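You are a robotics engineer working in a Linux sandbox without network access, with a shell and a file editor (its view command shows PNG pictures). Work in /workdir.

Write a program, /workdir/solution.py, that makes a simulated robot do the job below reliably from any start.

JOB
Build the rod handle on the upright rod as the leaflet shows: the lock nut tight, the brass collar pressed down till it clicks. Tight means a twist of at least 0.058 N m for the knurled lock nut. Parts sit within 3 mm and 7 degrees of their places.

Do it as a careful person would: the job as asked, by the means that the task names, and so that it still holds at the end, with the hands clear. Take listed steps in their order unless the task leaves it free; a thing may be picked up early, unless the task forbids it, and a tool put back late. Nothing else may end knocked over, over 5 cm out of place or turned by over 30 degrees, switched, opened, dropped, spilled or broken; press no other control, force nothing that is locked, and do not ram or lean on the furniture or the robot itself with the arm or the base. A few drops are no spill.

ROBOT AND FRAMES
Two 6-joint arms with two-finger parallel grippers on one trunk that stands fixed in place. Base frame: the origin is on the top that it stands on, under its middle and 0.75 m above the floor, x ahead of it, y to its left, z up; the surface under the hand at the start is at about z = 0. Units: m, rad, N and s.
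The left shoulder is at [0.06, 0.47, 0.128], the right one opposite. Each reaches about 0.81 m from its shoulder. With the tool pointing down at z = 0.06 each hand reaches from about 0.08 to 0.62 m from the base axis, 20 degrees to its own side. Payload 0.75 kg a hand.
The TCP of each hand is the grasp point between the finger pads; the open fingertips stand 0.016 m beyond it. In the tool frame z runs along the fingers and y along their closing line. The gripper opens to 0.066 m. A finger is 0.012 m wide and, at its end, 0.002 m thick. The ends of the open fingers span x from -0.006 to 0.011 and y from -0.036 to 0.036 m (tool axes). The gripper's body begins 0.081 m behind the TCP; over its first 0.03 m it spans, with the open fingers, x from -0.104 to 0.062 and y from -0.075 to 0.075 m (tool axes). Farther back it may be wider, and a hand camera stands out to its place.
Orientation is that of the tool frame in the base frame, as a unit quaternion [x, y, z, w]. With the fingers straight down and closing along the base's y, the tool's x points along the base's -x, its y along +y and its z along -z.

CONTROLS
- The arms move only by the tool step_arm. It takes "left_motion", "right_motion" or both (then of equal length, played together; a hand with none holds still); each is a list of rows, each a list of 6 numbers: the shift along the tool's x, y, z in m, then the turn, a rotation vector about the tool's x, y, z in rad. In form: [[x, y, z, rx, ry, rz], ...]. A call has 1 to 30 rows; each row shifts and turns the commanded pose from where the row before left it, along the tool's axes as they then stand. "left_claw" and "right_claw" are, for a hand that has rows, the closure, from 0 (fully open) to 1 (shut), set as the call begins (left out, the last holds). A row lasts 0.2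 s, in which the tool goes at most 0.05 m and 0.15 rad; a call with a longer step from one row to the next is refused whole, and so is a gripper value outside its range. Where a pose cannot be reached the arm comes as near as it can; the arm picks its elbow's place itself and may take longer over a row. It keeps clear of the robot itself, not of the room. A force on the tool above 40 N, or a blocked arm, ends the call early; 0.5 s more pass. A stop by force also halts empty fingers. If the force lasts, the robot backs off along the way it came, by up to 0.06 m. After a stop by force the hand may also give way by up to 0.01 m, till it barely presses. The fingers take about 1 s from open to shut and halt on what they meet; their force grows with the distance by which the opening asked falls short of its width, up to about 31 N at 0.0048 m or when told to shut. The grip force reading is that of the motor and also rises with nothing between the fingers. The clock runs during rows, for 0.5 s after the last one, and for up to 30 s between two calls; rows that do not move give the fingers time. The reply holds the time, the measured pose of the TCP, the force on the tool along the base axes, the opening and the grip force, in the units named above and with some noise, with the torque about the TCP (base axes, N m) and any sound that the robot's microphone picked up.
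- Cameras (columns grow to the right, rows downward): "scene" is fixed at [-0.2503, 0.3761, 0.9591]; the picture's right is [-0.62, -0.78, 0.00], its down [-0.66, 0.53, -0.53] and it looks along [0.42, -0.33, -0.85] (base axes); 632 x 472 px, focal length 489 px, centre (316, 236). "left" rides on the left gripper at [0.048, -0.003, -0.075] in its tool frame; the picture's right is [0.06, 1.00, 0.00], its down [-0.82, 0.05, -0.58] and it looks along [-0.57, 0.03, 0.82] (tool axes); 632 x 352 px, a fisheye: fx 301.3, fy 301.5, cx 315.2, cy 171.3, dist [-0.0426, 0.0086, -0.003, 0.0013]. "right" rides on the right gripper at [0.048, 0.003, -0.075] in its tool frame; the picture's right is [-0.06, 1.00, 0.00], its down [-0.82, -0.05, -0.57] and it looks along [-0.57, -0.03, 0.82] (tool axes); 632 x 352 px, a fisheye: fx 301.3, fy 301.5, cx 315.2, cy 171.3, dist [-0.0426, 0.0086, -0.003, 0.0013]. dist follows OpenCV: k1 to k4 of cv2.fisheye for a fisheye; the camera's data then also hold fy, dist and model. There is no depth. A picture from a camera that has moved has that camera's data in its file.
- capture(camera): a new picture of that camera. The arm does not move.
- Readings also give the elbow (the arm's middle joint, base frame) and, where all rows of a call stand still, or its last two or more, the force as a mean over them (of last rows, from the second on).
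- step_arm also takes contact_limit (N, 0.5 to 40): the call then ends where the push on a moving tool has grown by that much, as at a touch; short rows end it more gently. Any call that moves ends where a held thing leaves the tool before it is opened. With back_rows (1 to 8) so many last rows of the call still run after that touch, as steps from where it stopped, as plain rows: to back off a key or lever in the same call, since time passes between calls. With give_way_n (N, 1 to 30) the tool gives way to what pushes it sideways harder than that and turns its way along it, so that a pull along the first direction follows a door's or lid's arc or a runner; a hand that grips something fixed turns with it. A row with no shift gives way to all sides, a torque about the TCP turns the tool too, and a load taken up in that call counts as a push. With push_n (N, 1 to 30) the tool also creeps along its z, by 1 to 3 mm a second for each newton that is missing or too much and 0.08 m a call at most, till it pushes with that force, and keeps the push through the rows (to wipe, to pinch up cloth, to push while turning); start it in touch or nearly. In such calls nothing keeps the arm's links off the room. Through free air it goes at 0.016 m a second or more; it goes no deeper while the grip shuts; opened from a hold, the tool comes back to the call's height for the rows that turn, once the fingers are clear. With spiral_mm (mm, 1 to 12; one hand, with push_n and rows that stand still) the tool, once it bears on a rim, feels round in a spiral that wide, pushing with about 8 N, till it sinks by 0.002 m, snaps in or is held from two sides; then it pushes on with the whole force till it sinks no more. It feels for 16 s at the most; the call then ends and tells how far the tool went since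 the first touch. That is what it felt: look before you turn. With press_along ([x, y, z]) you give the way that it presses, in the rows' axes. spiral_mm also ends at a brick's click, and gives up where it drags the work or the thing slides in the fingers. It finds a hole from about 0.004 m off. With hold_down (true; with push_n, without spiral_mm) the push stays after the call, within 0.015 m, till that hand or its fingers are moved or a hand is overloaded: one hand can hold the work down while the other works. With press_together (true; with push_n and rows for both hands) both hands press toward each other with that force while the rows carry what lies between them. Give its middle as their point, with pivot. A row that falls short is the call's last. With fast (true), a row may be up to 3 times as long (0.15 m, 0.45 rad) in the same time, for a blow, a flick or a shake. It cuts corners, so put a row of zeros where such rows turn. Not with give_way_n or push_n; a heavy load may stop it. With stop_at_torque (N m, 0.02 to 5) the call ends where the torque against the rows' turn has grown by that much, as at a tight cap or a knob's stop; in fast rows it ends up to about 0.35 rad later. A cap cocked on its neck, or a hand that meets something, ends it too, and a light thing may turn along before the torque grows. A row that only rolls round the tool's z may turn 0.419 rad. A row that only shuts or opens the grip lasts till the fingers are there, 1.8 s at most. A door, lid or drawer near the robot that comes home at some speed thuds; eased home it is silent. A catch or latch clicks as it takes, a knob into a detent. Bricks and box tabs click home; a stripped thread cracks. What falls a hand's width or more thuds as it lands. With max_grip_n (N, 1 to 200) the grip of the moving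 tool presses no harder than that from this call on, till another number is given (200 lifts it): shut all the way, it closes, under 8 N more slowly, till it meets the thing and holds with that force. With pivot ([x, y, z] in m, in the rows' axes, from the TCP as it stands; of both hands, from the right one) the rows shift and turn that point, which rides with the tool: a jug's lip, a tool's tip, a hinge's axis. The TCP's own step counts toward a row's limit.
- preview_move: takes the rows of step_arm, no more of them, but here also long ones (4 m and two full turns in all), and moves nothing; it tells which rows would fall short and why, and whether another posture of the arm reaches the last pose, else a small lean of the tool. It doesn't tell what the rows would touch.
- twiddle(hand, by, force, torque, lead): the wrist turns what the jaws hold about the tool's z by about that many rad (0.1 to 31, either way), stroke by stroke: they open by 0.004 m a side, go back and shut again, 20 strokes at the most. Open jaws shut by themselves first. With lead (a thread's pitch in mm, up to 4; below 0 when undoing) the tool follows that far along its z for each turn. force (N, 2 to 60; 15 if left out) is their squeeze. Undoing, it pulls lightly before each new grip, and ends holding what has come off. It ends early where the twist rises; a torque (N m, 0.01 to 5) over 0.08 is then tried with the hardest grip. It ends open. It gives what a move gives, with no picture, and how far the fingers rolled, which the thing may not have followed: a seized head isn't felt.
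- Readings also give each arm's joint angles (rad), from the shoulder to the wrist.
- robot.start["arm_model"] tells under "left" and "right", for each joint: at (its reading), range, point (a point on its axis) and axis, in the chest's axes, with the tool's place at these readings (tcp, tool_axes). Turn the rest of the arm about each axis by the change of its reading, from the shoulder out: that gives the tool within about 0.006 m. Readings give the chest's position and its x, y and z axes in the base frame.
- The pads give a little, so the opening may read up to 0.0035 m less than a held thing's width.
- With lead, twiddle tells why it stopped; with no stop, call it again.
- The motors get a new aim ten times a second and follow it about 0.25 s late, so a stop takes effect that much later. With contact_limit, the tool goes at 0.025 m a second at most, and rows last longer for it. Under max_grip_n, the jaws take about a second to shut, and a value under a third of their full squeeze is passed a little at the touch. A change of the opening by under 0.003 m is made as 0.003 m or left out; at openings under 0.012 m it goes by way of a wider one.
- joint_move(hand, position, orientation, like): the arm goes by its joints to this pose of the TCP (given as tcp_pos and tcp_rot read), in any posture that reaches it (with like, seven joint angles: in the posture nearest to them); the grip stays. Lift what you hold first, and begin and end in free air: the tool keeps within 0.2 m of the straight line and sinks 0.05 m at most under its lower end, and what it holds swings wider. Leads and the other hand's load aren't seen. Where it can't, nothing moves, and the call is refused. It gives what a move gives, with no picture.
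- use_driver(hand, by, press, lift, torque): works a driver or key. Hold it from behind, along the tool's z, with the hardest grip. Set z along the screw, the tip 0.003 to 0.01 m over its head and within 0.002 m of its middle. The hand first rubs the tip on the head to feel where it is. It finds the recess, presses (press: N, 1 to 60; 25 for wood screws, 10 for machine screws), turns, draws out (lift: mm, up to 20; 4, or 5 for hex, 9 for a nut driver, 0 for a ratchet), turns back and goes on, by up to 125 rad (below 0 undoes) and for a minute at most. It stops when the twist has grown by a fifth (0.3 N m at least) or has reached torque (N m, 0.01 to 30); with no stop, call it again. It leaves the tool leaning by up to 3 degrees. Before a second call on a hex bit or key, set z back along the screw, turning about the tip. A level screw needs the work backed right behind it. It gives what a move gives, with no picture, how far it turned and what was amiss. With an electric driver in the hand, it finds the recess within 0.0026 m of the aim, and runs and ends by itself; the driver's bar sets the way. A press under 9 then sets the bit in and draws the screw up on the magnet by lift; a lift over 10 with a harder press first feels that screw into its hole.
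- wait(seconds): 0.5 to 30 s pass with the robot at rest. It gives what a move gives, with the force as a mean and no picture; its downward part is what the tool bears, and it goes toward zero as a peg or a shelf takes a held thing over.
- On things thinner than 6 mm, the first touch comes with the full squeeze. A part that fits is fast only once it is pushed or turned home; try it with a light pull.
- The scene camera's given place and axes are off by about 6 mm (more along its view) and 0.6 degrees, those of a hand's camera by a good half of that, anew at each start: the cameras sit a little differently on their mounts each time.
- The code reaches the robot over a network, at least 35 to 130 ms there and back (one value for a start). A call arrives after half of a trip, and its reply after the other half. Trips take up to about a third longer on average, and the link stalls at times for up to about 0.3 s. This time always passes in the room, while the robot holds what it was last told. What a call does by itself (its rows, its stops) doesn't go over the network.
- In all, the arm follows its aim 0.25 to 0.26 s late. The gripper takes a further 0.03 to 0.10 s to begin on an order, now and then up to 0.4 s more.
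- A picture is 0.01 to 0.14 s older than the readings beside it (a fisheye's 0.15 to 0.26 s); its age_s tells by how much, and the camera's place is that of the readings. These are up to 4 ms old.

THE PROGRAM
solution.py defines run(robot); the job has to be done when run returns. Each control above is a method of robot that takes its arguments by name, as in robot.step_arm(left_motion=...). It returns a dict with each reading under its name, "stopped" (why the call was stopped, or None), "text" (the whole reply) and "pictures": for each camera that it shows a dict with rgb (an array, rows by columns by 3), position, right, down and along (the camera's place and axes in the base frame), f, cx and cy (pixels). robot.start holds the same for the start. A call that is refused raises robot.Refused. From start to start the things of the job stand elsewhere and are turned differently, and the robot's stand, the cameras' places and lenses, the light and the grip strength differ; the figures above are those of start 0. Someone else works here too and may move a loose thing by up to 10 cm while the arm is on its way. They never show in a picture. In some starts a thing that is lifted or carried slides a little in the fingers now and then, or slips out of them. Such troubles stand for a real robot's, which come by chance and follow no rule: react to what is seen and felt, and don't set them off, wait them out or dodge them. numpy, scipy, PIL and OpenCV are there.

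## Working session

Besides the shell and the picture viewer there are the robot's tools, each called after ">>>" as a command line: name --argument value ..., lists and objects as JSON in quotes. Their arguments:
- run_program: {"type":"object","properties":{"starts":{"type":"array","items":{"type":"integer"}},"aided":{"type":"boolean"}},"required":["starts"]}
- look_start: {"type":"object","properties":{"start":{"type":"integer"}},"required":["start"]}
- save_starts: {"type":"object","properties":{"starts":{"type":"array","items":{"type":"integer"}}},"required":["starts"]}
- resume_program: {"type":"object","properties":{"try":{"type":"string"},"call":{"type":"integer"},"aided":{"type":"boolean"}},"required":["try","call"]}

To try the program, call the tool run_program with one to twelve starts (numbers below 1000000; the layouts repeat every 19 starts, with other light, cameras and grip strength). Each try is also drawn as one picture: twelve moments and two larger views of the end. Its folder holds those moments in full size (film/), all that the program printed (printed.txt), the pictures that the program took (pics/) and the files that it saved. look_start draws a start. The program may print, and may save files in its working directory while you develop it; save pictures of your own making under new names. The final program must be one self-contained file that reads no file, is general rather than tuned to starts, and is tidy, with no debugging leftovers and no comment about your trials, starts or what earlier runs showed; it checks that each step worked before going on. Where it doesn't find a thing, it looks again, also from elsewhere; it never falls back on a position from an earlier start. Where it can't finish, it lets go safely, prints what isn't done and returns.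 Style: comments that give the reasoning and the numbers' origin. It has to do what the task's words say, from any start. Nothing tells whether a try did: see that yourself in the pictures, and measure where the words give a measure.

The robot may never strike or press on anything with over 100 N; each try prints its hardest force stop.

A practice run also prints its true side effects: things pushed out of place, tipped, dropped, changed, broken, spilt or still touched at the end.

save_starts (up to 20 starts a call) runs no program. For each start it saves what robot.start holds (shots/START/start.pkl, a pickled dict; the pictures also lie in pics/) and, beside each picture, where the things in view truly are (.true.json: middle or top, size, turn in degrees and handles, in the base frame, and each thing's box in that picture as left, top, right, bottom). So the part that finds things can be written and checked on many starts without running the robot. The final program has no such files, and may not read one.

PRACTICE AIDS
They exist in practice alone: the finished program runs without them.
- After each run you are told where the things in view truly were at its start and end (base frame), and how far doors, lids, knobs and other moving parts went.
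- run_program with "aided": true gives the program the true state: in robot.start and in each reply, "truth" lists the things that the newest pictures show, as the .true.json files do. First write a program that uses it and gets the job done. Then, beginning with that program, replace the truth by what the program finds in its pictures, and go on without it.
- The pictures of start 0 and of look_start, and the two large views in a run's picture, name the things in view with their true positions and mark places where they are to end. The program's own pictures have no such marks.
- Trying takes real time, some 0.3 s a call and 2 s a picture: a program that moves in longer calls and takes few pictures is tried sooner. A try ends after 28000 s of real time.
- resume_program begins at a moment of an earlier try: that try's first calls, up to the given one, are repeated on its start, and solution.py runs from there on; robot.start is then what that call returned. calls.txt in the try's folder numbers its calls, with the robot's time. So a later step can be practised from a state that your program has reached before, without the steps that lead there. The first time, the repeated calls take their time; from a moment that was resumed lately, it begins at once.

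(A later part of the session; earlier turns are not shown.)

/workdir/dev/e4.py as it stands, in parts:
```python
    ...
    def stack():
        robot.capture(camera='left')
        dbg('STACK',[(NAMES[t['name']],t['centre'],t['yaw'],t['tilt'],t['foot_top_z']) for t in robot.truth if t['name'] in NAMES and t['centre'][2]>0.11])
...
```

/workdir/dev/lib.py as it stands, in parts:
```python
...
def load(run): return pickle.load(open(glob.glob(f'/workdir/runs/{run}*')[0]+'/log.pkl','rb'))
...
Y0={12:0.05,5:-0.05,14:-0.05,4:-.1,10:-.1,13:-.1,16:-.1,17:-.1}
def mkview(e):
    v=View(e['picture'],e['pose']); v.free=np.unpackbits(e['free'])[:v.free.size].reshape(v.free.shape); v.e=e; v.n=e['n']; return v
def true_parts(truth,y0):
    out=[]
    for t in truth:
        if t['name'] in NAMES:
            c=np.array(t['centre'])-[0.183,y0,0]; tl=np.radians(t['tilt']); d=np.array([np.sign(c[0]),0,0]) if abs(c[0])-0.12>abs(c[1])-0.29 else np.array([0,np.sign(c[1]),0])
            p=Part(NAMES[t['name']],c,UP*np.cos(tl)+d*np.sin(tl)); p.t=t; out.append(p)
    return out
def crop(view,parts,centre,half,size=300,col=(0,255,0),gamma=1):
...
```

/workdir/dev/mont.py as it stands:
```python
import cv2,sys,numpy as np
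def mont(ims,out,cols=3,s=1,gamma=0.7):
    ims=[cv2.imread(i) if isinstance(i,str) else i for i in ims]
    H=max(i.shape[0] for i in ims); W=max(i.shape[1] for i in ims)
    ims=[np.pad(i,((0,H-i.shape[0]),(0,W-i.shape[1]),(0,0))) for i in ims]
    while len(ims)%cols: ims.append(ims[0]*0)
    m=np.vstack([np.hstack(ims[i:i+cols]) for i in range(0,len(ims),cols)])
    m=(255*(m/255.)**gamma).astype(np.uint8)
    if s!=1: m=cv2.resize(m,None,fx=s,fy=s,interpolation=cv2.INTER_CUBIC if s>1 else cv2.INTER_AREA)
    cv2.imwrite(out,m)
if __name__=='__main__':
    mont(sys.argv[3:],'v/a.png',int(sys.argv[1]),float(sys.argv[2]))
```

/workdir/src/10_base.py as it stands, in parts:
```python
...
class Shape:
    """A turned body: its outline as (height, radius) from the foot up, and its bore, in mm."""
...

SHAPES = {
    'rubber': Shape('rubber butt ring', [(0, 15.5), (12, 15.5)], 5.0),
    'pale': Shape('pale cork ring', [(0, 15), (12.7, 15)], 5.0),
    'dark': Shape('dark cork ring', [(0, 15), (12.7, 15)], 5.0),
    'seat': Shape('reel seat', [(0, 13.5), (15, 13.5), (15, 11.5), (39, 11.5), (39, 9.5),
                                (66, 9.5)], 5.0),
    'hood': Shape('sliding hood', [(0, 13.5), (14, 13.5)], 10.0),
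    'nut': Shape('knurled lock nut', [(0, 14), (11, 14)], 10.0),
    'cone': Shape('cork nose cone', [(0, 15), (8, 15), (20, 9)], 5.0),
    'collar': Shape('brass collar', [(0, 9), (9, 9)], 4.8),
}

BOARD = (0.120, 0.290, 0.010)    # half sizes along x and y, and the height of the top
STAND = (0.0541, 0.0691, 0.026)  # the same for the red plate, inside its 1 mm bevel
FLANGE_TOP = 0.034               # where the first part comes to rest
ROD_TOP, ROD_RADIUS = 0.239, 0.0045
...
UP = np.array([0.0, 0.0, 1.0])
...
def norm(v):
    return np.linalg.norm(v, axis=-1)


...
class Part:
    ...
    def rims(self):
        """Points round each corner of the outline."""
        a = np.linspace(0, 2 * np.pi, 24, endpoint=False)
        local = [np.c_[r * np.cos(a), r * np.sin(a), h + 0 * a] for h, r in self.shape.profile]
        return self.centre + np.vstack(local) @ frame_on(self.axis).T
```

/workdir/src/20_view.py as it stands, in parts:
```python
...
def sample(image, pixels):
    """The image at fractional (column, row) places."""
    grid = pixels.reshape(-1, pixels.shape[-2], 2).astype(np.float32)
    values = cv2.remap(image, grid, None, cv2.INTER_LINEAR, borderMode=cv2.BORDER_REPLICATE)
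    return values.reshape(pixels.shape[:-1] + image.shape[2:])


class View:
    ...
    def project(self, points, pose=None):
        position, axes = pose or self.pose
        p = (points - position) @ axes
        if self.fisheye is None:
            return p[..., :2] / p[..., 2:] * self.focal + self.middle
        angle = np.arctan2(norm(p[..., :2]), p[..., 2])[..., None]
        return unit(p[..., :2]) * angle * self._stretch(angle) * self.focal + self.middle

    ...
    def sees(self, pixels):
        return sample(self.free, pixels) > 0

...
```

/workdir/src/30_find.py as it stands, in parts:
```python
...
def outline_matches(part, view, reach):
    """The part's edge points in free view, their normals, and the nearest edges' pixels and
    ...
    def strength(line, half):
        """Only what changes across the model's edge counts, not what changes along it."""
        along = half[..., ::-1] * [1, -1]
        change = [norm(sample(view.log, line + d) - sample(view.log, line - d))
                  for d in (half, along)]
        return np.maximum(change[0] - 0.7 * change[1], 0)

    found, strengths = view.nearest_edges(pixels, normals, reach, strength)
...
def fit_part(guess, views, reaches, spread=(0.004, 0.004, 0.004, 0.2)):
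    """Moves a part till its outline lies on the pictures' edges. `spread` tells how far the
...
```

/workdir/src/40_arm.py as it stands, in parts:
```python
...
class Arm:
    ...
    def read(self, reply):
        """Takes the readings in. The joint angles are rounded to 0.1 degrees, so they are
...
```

View /workdir/v/a.png

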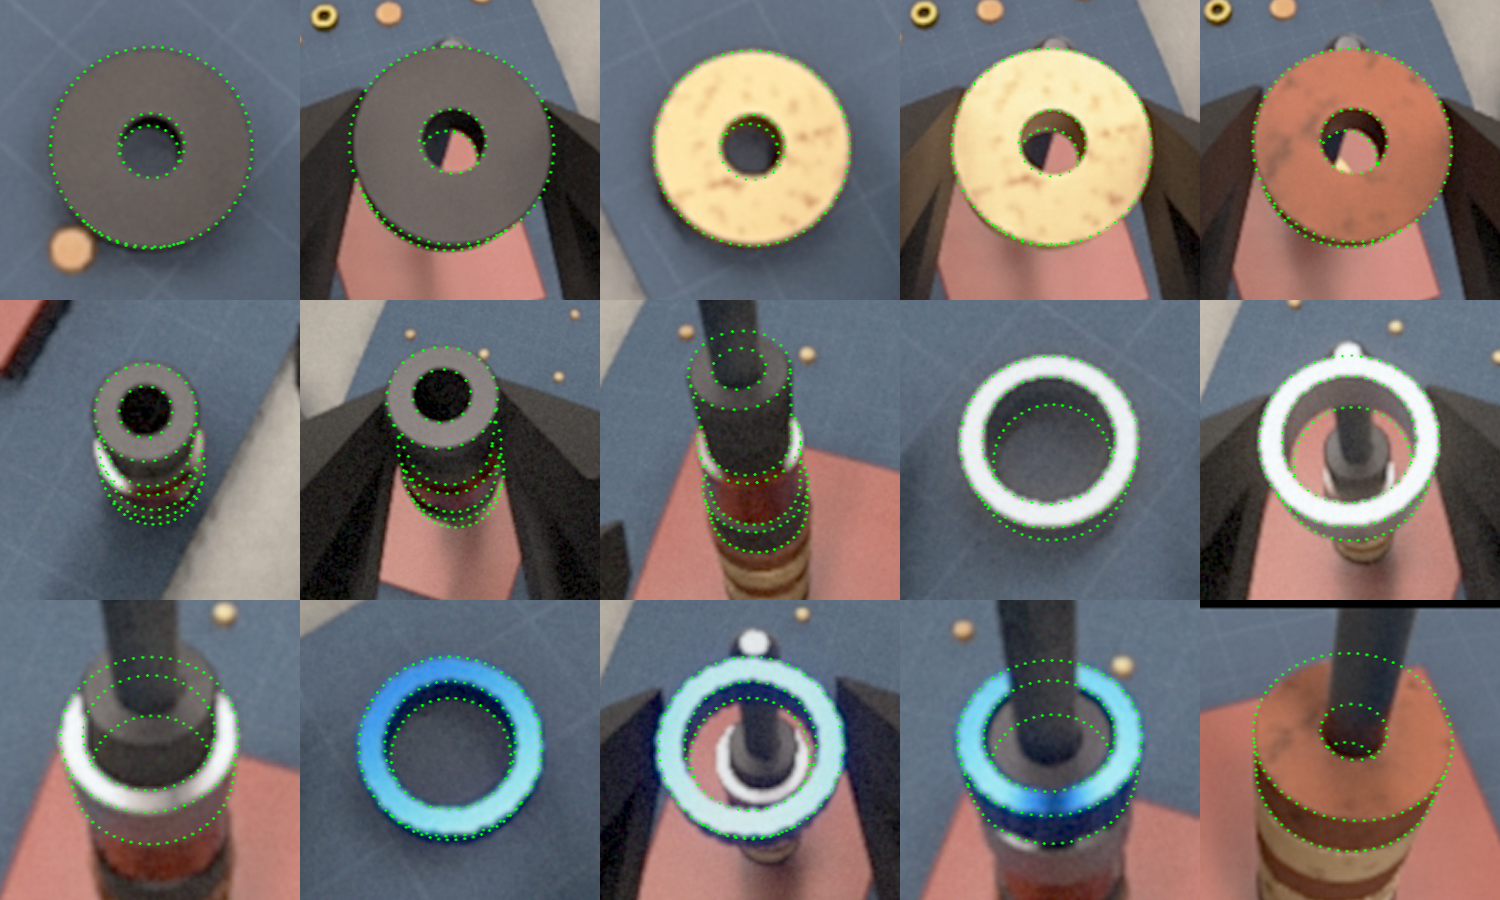

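```bash
cd /workdir && python3 - <<'E'
s=open('src/30_find.py').read()
s=s.replace('''        change = [norm(sample(view.log, line + d) - sample(view.log, line - d))
                  for d in (half, along)]
        return np.maximum(change[0] - 0.7 * change[1], 0)
''','''        change = [norm(sample(view.image, line + d) - sample(view.image, line - d))
                  for d in (half, along)]
        brightness = sample(view.image, line).mean((1, 2))[:, None] + 25
        return np.maximum(change[0] - 0.7 * change[1], 0) / brightness
''')
open('src/30_find.py','w').write(s)
s=open('src/10_base.py').read()
s=s.replace("FLANGE_TOP = 0.034 ","FLANGE_TOP = 0.036 ")
open('src/10_base.py','w').write(s)
E
cat > dev/t4.py <<'E'
exec(open('dev/lib.py').read())
ims=[]
def add(run,n,kind,y0,half):
    V={e['n']:e for e in load(run) if e['call']=='view'}
    v=mkview(V[n]); p=[p for p in true_parts(V[n]['truth'],y0) if p.kind==kind][0]
    f=fit_part(p,[v],(3,2,2),(.002,.002,.0003,.02)); ims.append(crop(v,[f],f.centre,half,380)); ims.append(crop(v,[],f.centre,half,380))
add('010',19,'seat',0,0.04); add('015_start19',40,'seat',0,0.04); add('015_start19',40,'cone',0,0.022); add('015_start36',14,'cone',-0.1,0.022) if 0 else add('010',19,'cone',0,0.022)
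add('007',268,'collar',0,0.014) if 0 else add('015_start34',43,'collar',0,0.014); add('007',296,'seat',0,0.03)
mont(ims,'v/a.png',4,1,0.55)
E
python3 dev/t4.py
```

```text
(no output)
```

View /workdir/v/a.png

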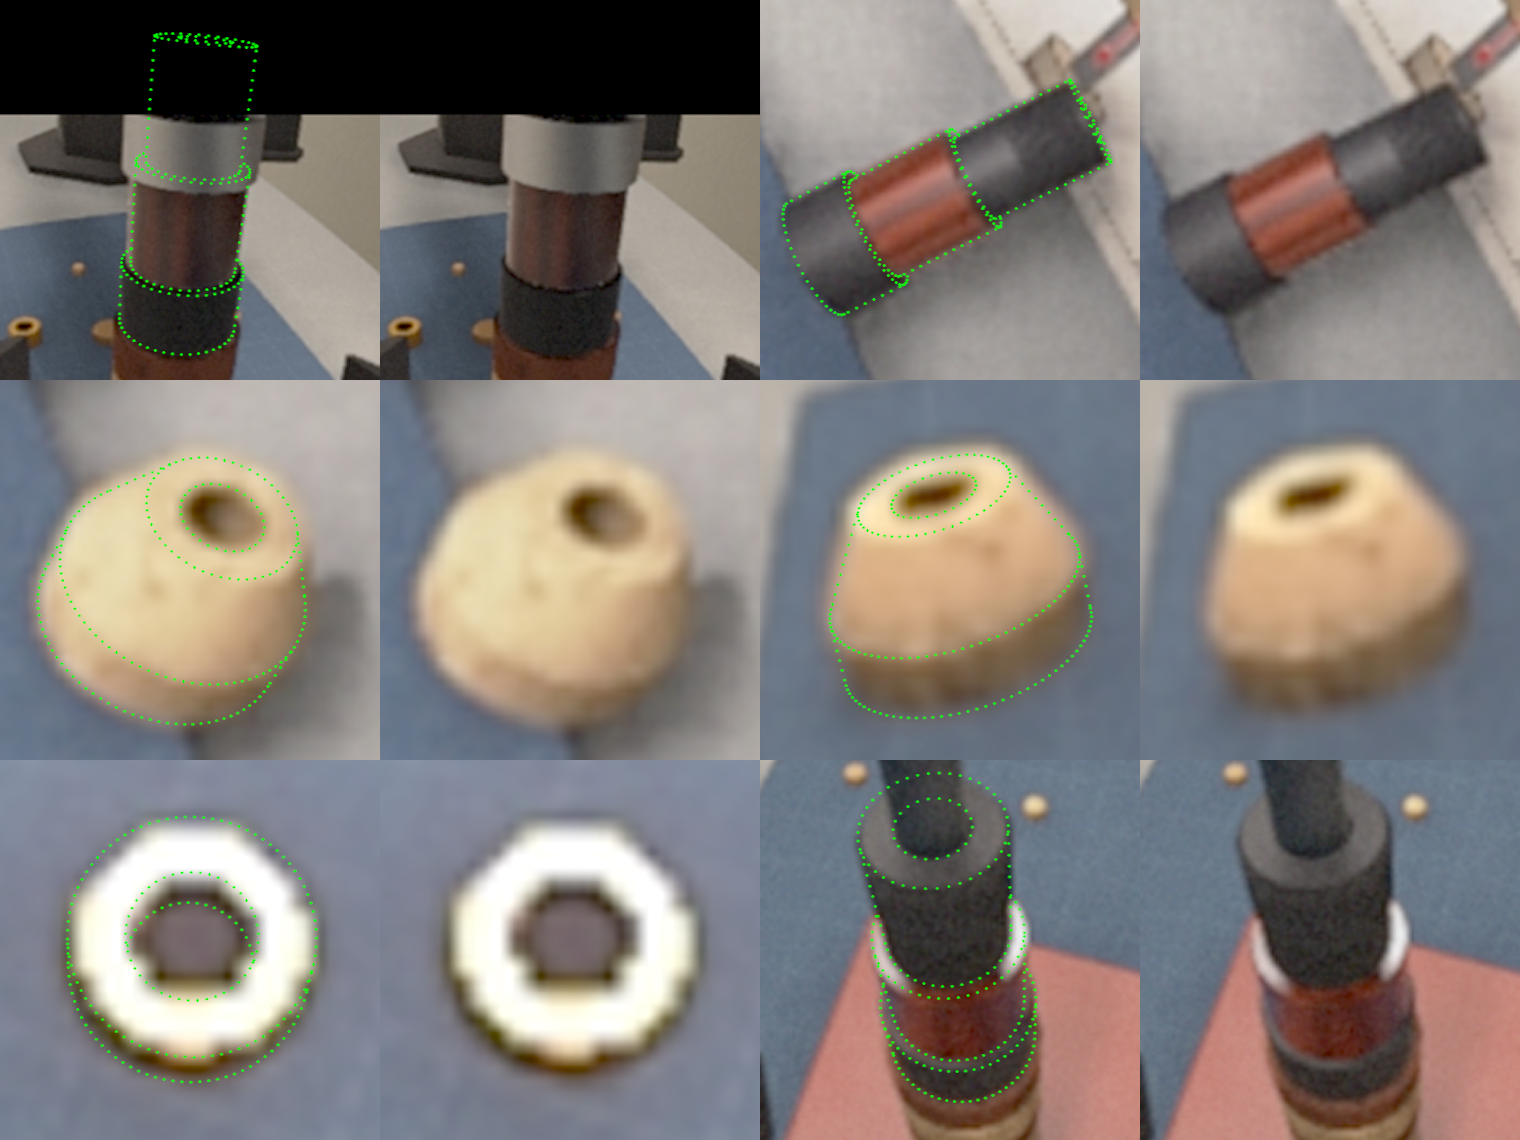

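```bash
cd /workdir && cat > dev/t5.py <<'E'
exec(open('dev/lib.py').read())
F={'rubber':(lambda p:([(0,p[0]),(12,p[0])],p[1]),[15.5,4.8]),
'pale':(lambda p:([(0,p[0]),(12.7,p[0])],p[1]),[15,4.8]),
'dark':(lambda p:([(0,p[0]),(12.7,p[0])],p[1]),[15,4.8]),
'seat':(lambda p:([(0,p[0]),(p[4],p[0]),(p[4],p[2]),(p[5],p[2]),(p[5],p[3]),(66,p[3])],p[1]),[13.5,4.8,12,9.5,15,38]),
'hood':(lambda p:([(0,p[0]),(14,p[2])],p[1]),[13.5,10,13.5]),
'nut':(lambda p:([(0,p[0]),(11,p[2])],p[1]),[14,10,13.6]),
'cone':(lambda p:([(0,p[0]),(p[2],p[0]),(20,p[3])],p[1]),[15,4.8,6,9]),
'collar':(lambda p:([(0,p[0]),(9,p[2])],p[1]),[9,4.8,9])}
D={k:[] for k in F}
for run,y0 in (('007',0),('010',0),('015_start34',0),('015_start23',-.1),('015_start27',0)):
    for e in load(run):
        if e['call']=='view' and e['matches']>60:
            v=None
            for p in true_parts(e['truth'],y0):
                d=norm(p.centre-e['pose'][0])
                if d<(0.16 if p.kind in('pale','dark','rubber') else 0.2 if p.kind in('hood','nut') else 0.3) and p.t['tilt']<2 and (norm(p.centre[:2])>0.01 or p.kind=='seat' and e['n']<300) and len(D[p.kind])<14:
                    v=v or mkview(e)
                    if v.sees(v.project(p.rims())).mean()>0.7: D[p.kind].append((v,p))
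for k,(f,p) in F.items():
    p=np.array(p,float)
    def setp(p): SHAPES[k]=Shape(k,*f(p))
    for it in range(3):
        setp(p); fits=[fit_part(q,[v],(3,2,2),(.002,.002,.0001,.01)) for v,q in D[k]]
        def score(p):
            setp(p); t=[]
            for (v,_),q in zip(D[k],fits):
                P,N,Fo,S=outline_matches(q,v,2); m=((v.project(P)-Fo)*N).sum(1); t.append((np.exp(-(m/0.7)**2)*(S>PART_EDGE)).mean())
            return np.mean(t)
        for j in range(len(p)):
            c=[p+np.eye(len(p))[j]*d for d in(-1,-.4,-.2,-.1,0,.1,.2,.4,1)]; p=max(c,key=score)
    print(k,len(D[k]),p,score(p).round(2))
E
python3 dev/t5.py
```

```text
rubber 1 [15.9  5. ] 0.61
pale 2 [15.1  5. ] 0.76
dark 3 [15.1  5.1] 0.72
seat 14 [13.5  4.9 11.7  9.3 15.2 37.7] 0.64
hood 2 [10.5 10.  13.5] 0.76
nut 2 [13.8 10.  13.6] 0.72
cone 12 [15.2  4.7  6.7 10. ] 0.65
collar 14 [8.8 4.5 8.1] 0.79
```

```bash
cd /workdir && python3 - <<'E'
s=open('src/10_base.py').read()
a=s.index("SHAPES = {"); b=s.index("BOARD = ")
s=s[:a]+'''SHAPES = {
    'rubber': Shape('rubber butt ring', [(0, 15.7), (12, 15.7)], 5.0),
    'pale': Shape('pale cork ring', [(0, 15), (12.6, 15)], 5.0),
    'dark': Shape('dark cork ring', [(0, 15), (12.6, 15)], 5.0),
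    'seat': Shape('reel seat', [(0, 13.5), (15, 13.5), (15, 11.8), (38, 11.8), (38, 9.4),
                                (66, 9.4)], 5.0),
    'hood': Shape('sliding hood', [(0, 13.5), (14, 13.5)], 10.0),
    'nut': Shape('knurled lock nut', [(0, 13.7), (11, 13.7)], 10.0),
    'cone': Shape('cork nose cone', [(0, 15), (6.5, 15), (20, 9.8)], 5.0),
    'collar': Shape('brass collar', [(0, 8.5), (9, 8.5)], 4.7),
    'peg': Shape('small peg of the board', [(0, 4), (5, 4)], 0),
    'stud': Shape('large peg of the board', [(0, 8.5), (5, 8.5)], 0),
}

'''+s[b:]
open('src/10_base.py','w').write(s)
E
cat > dev/t6.py <<'E'
# leaflet geometry and table edge
exec(open('dev/lib.py').read())
ims=[]
for n in (19,23,29,34):
    L=load(f'015_start{n}'); V=[e for e in L if e['call']=='view']; y0=Y0.get(n%19,0)
    t=[t for e in V for t in e['truth'] if t['name']=='leaflet'][0]; print(t)
    for e in (V[11],V[9],V[13]):
        v=mkview(e); x,y=np.meshgrid(np.arange(-0.25,0.35,0.0015),np.arange(-0.55,0.1,0.0015),indexing='ij')
        im=sample(v.image,v.project(np.stack([x,y,0*x],-1)))[...,::-1].astype(np.uint8).copy()
        c=np.array(t['centre'])-[0.183,y0,0]; a=np.radians(t['yaw']+90); b=np.array([np.cos(a),np.sin(a),0]); l=np.cross(UP,b)
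        P=lambda p:(int((p[1]+0.55)/0.0015),int((p[0]+0.25)/0.0015))
        for s in np.linspace(-.21,.21,8): cv2.circle(im,P(c-b*0.097+l*s),2,(0,255,0),-1)
        for s in np.linspace(-.5,.1,8): cv2.circle(im,P((-0.2,s)),2,(0,0,255),-1)
        cv2.circle(im,P((-0.183,-y0)),int(0.055/0.0015),(0,0,255)); cv2.circle(im,P((-0.123,-0.47-y0)),int(0.11/0.0015),(0,0,255))
        ims.append(im)
mont(ims,'v/a.png',3,1,1)
E
python3 dev/t6.py
```

```text
{'name': 'leaflet', 'centre': [0.461, -0.266, 0.133], 'size': [0.42, 0.193, 0.265], 'yaw': -86.0, 'tilt': 0, 'foot_top_z': [0.0, 0.265]}
{'name': 'leaflet', 'centre': [0.43, -0.349, 0.133], 'size': [0.42, 0.193, 0.265], 'yaw': -89.0, 'tilt': 0, 'foot_top_z': [0.0, 0.265]}
{'name': 'leaflet', 'centre': [0.519, -0.356, 0.133], 'size': [0.42, 0.193, 0.265], 'yaw': -101.0, 'tilt': 0, 'foot_top_z': [0.0, 0.265]}
{'name': 'leaflet', 'centre': [0.472, -0.233, 0.133], 'size': [0.42, 0.193, 0.265], 'yaw': -82.0, 'tilt': 0, 'foot_top_z': [0.0, 0.265]}
```

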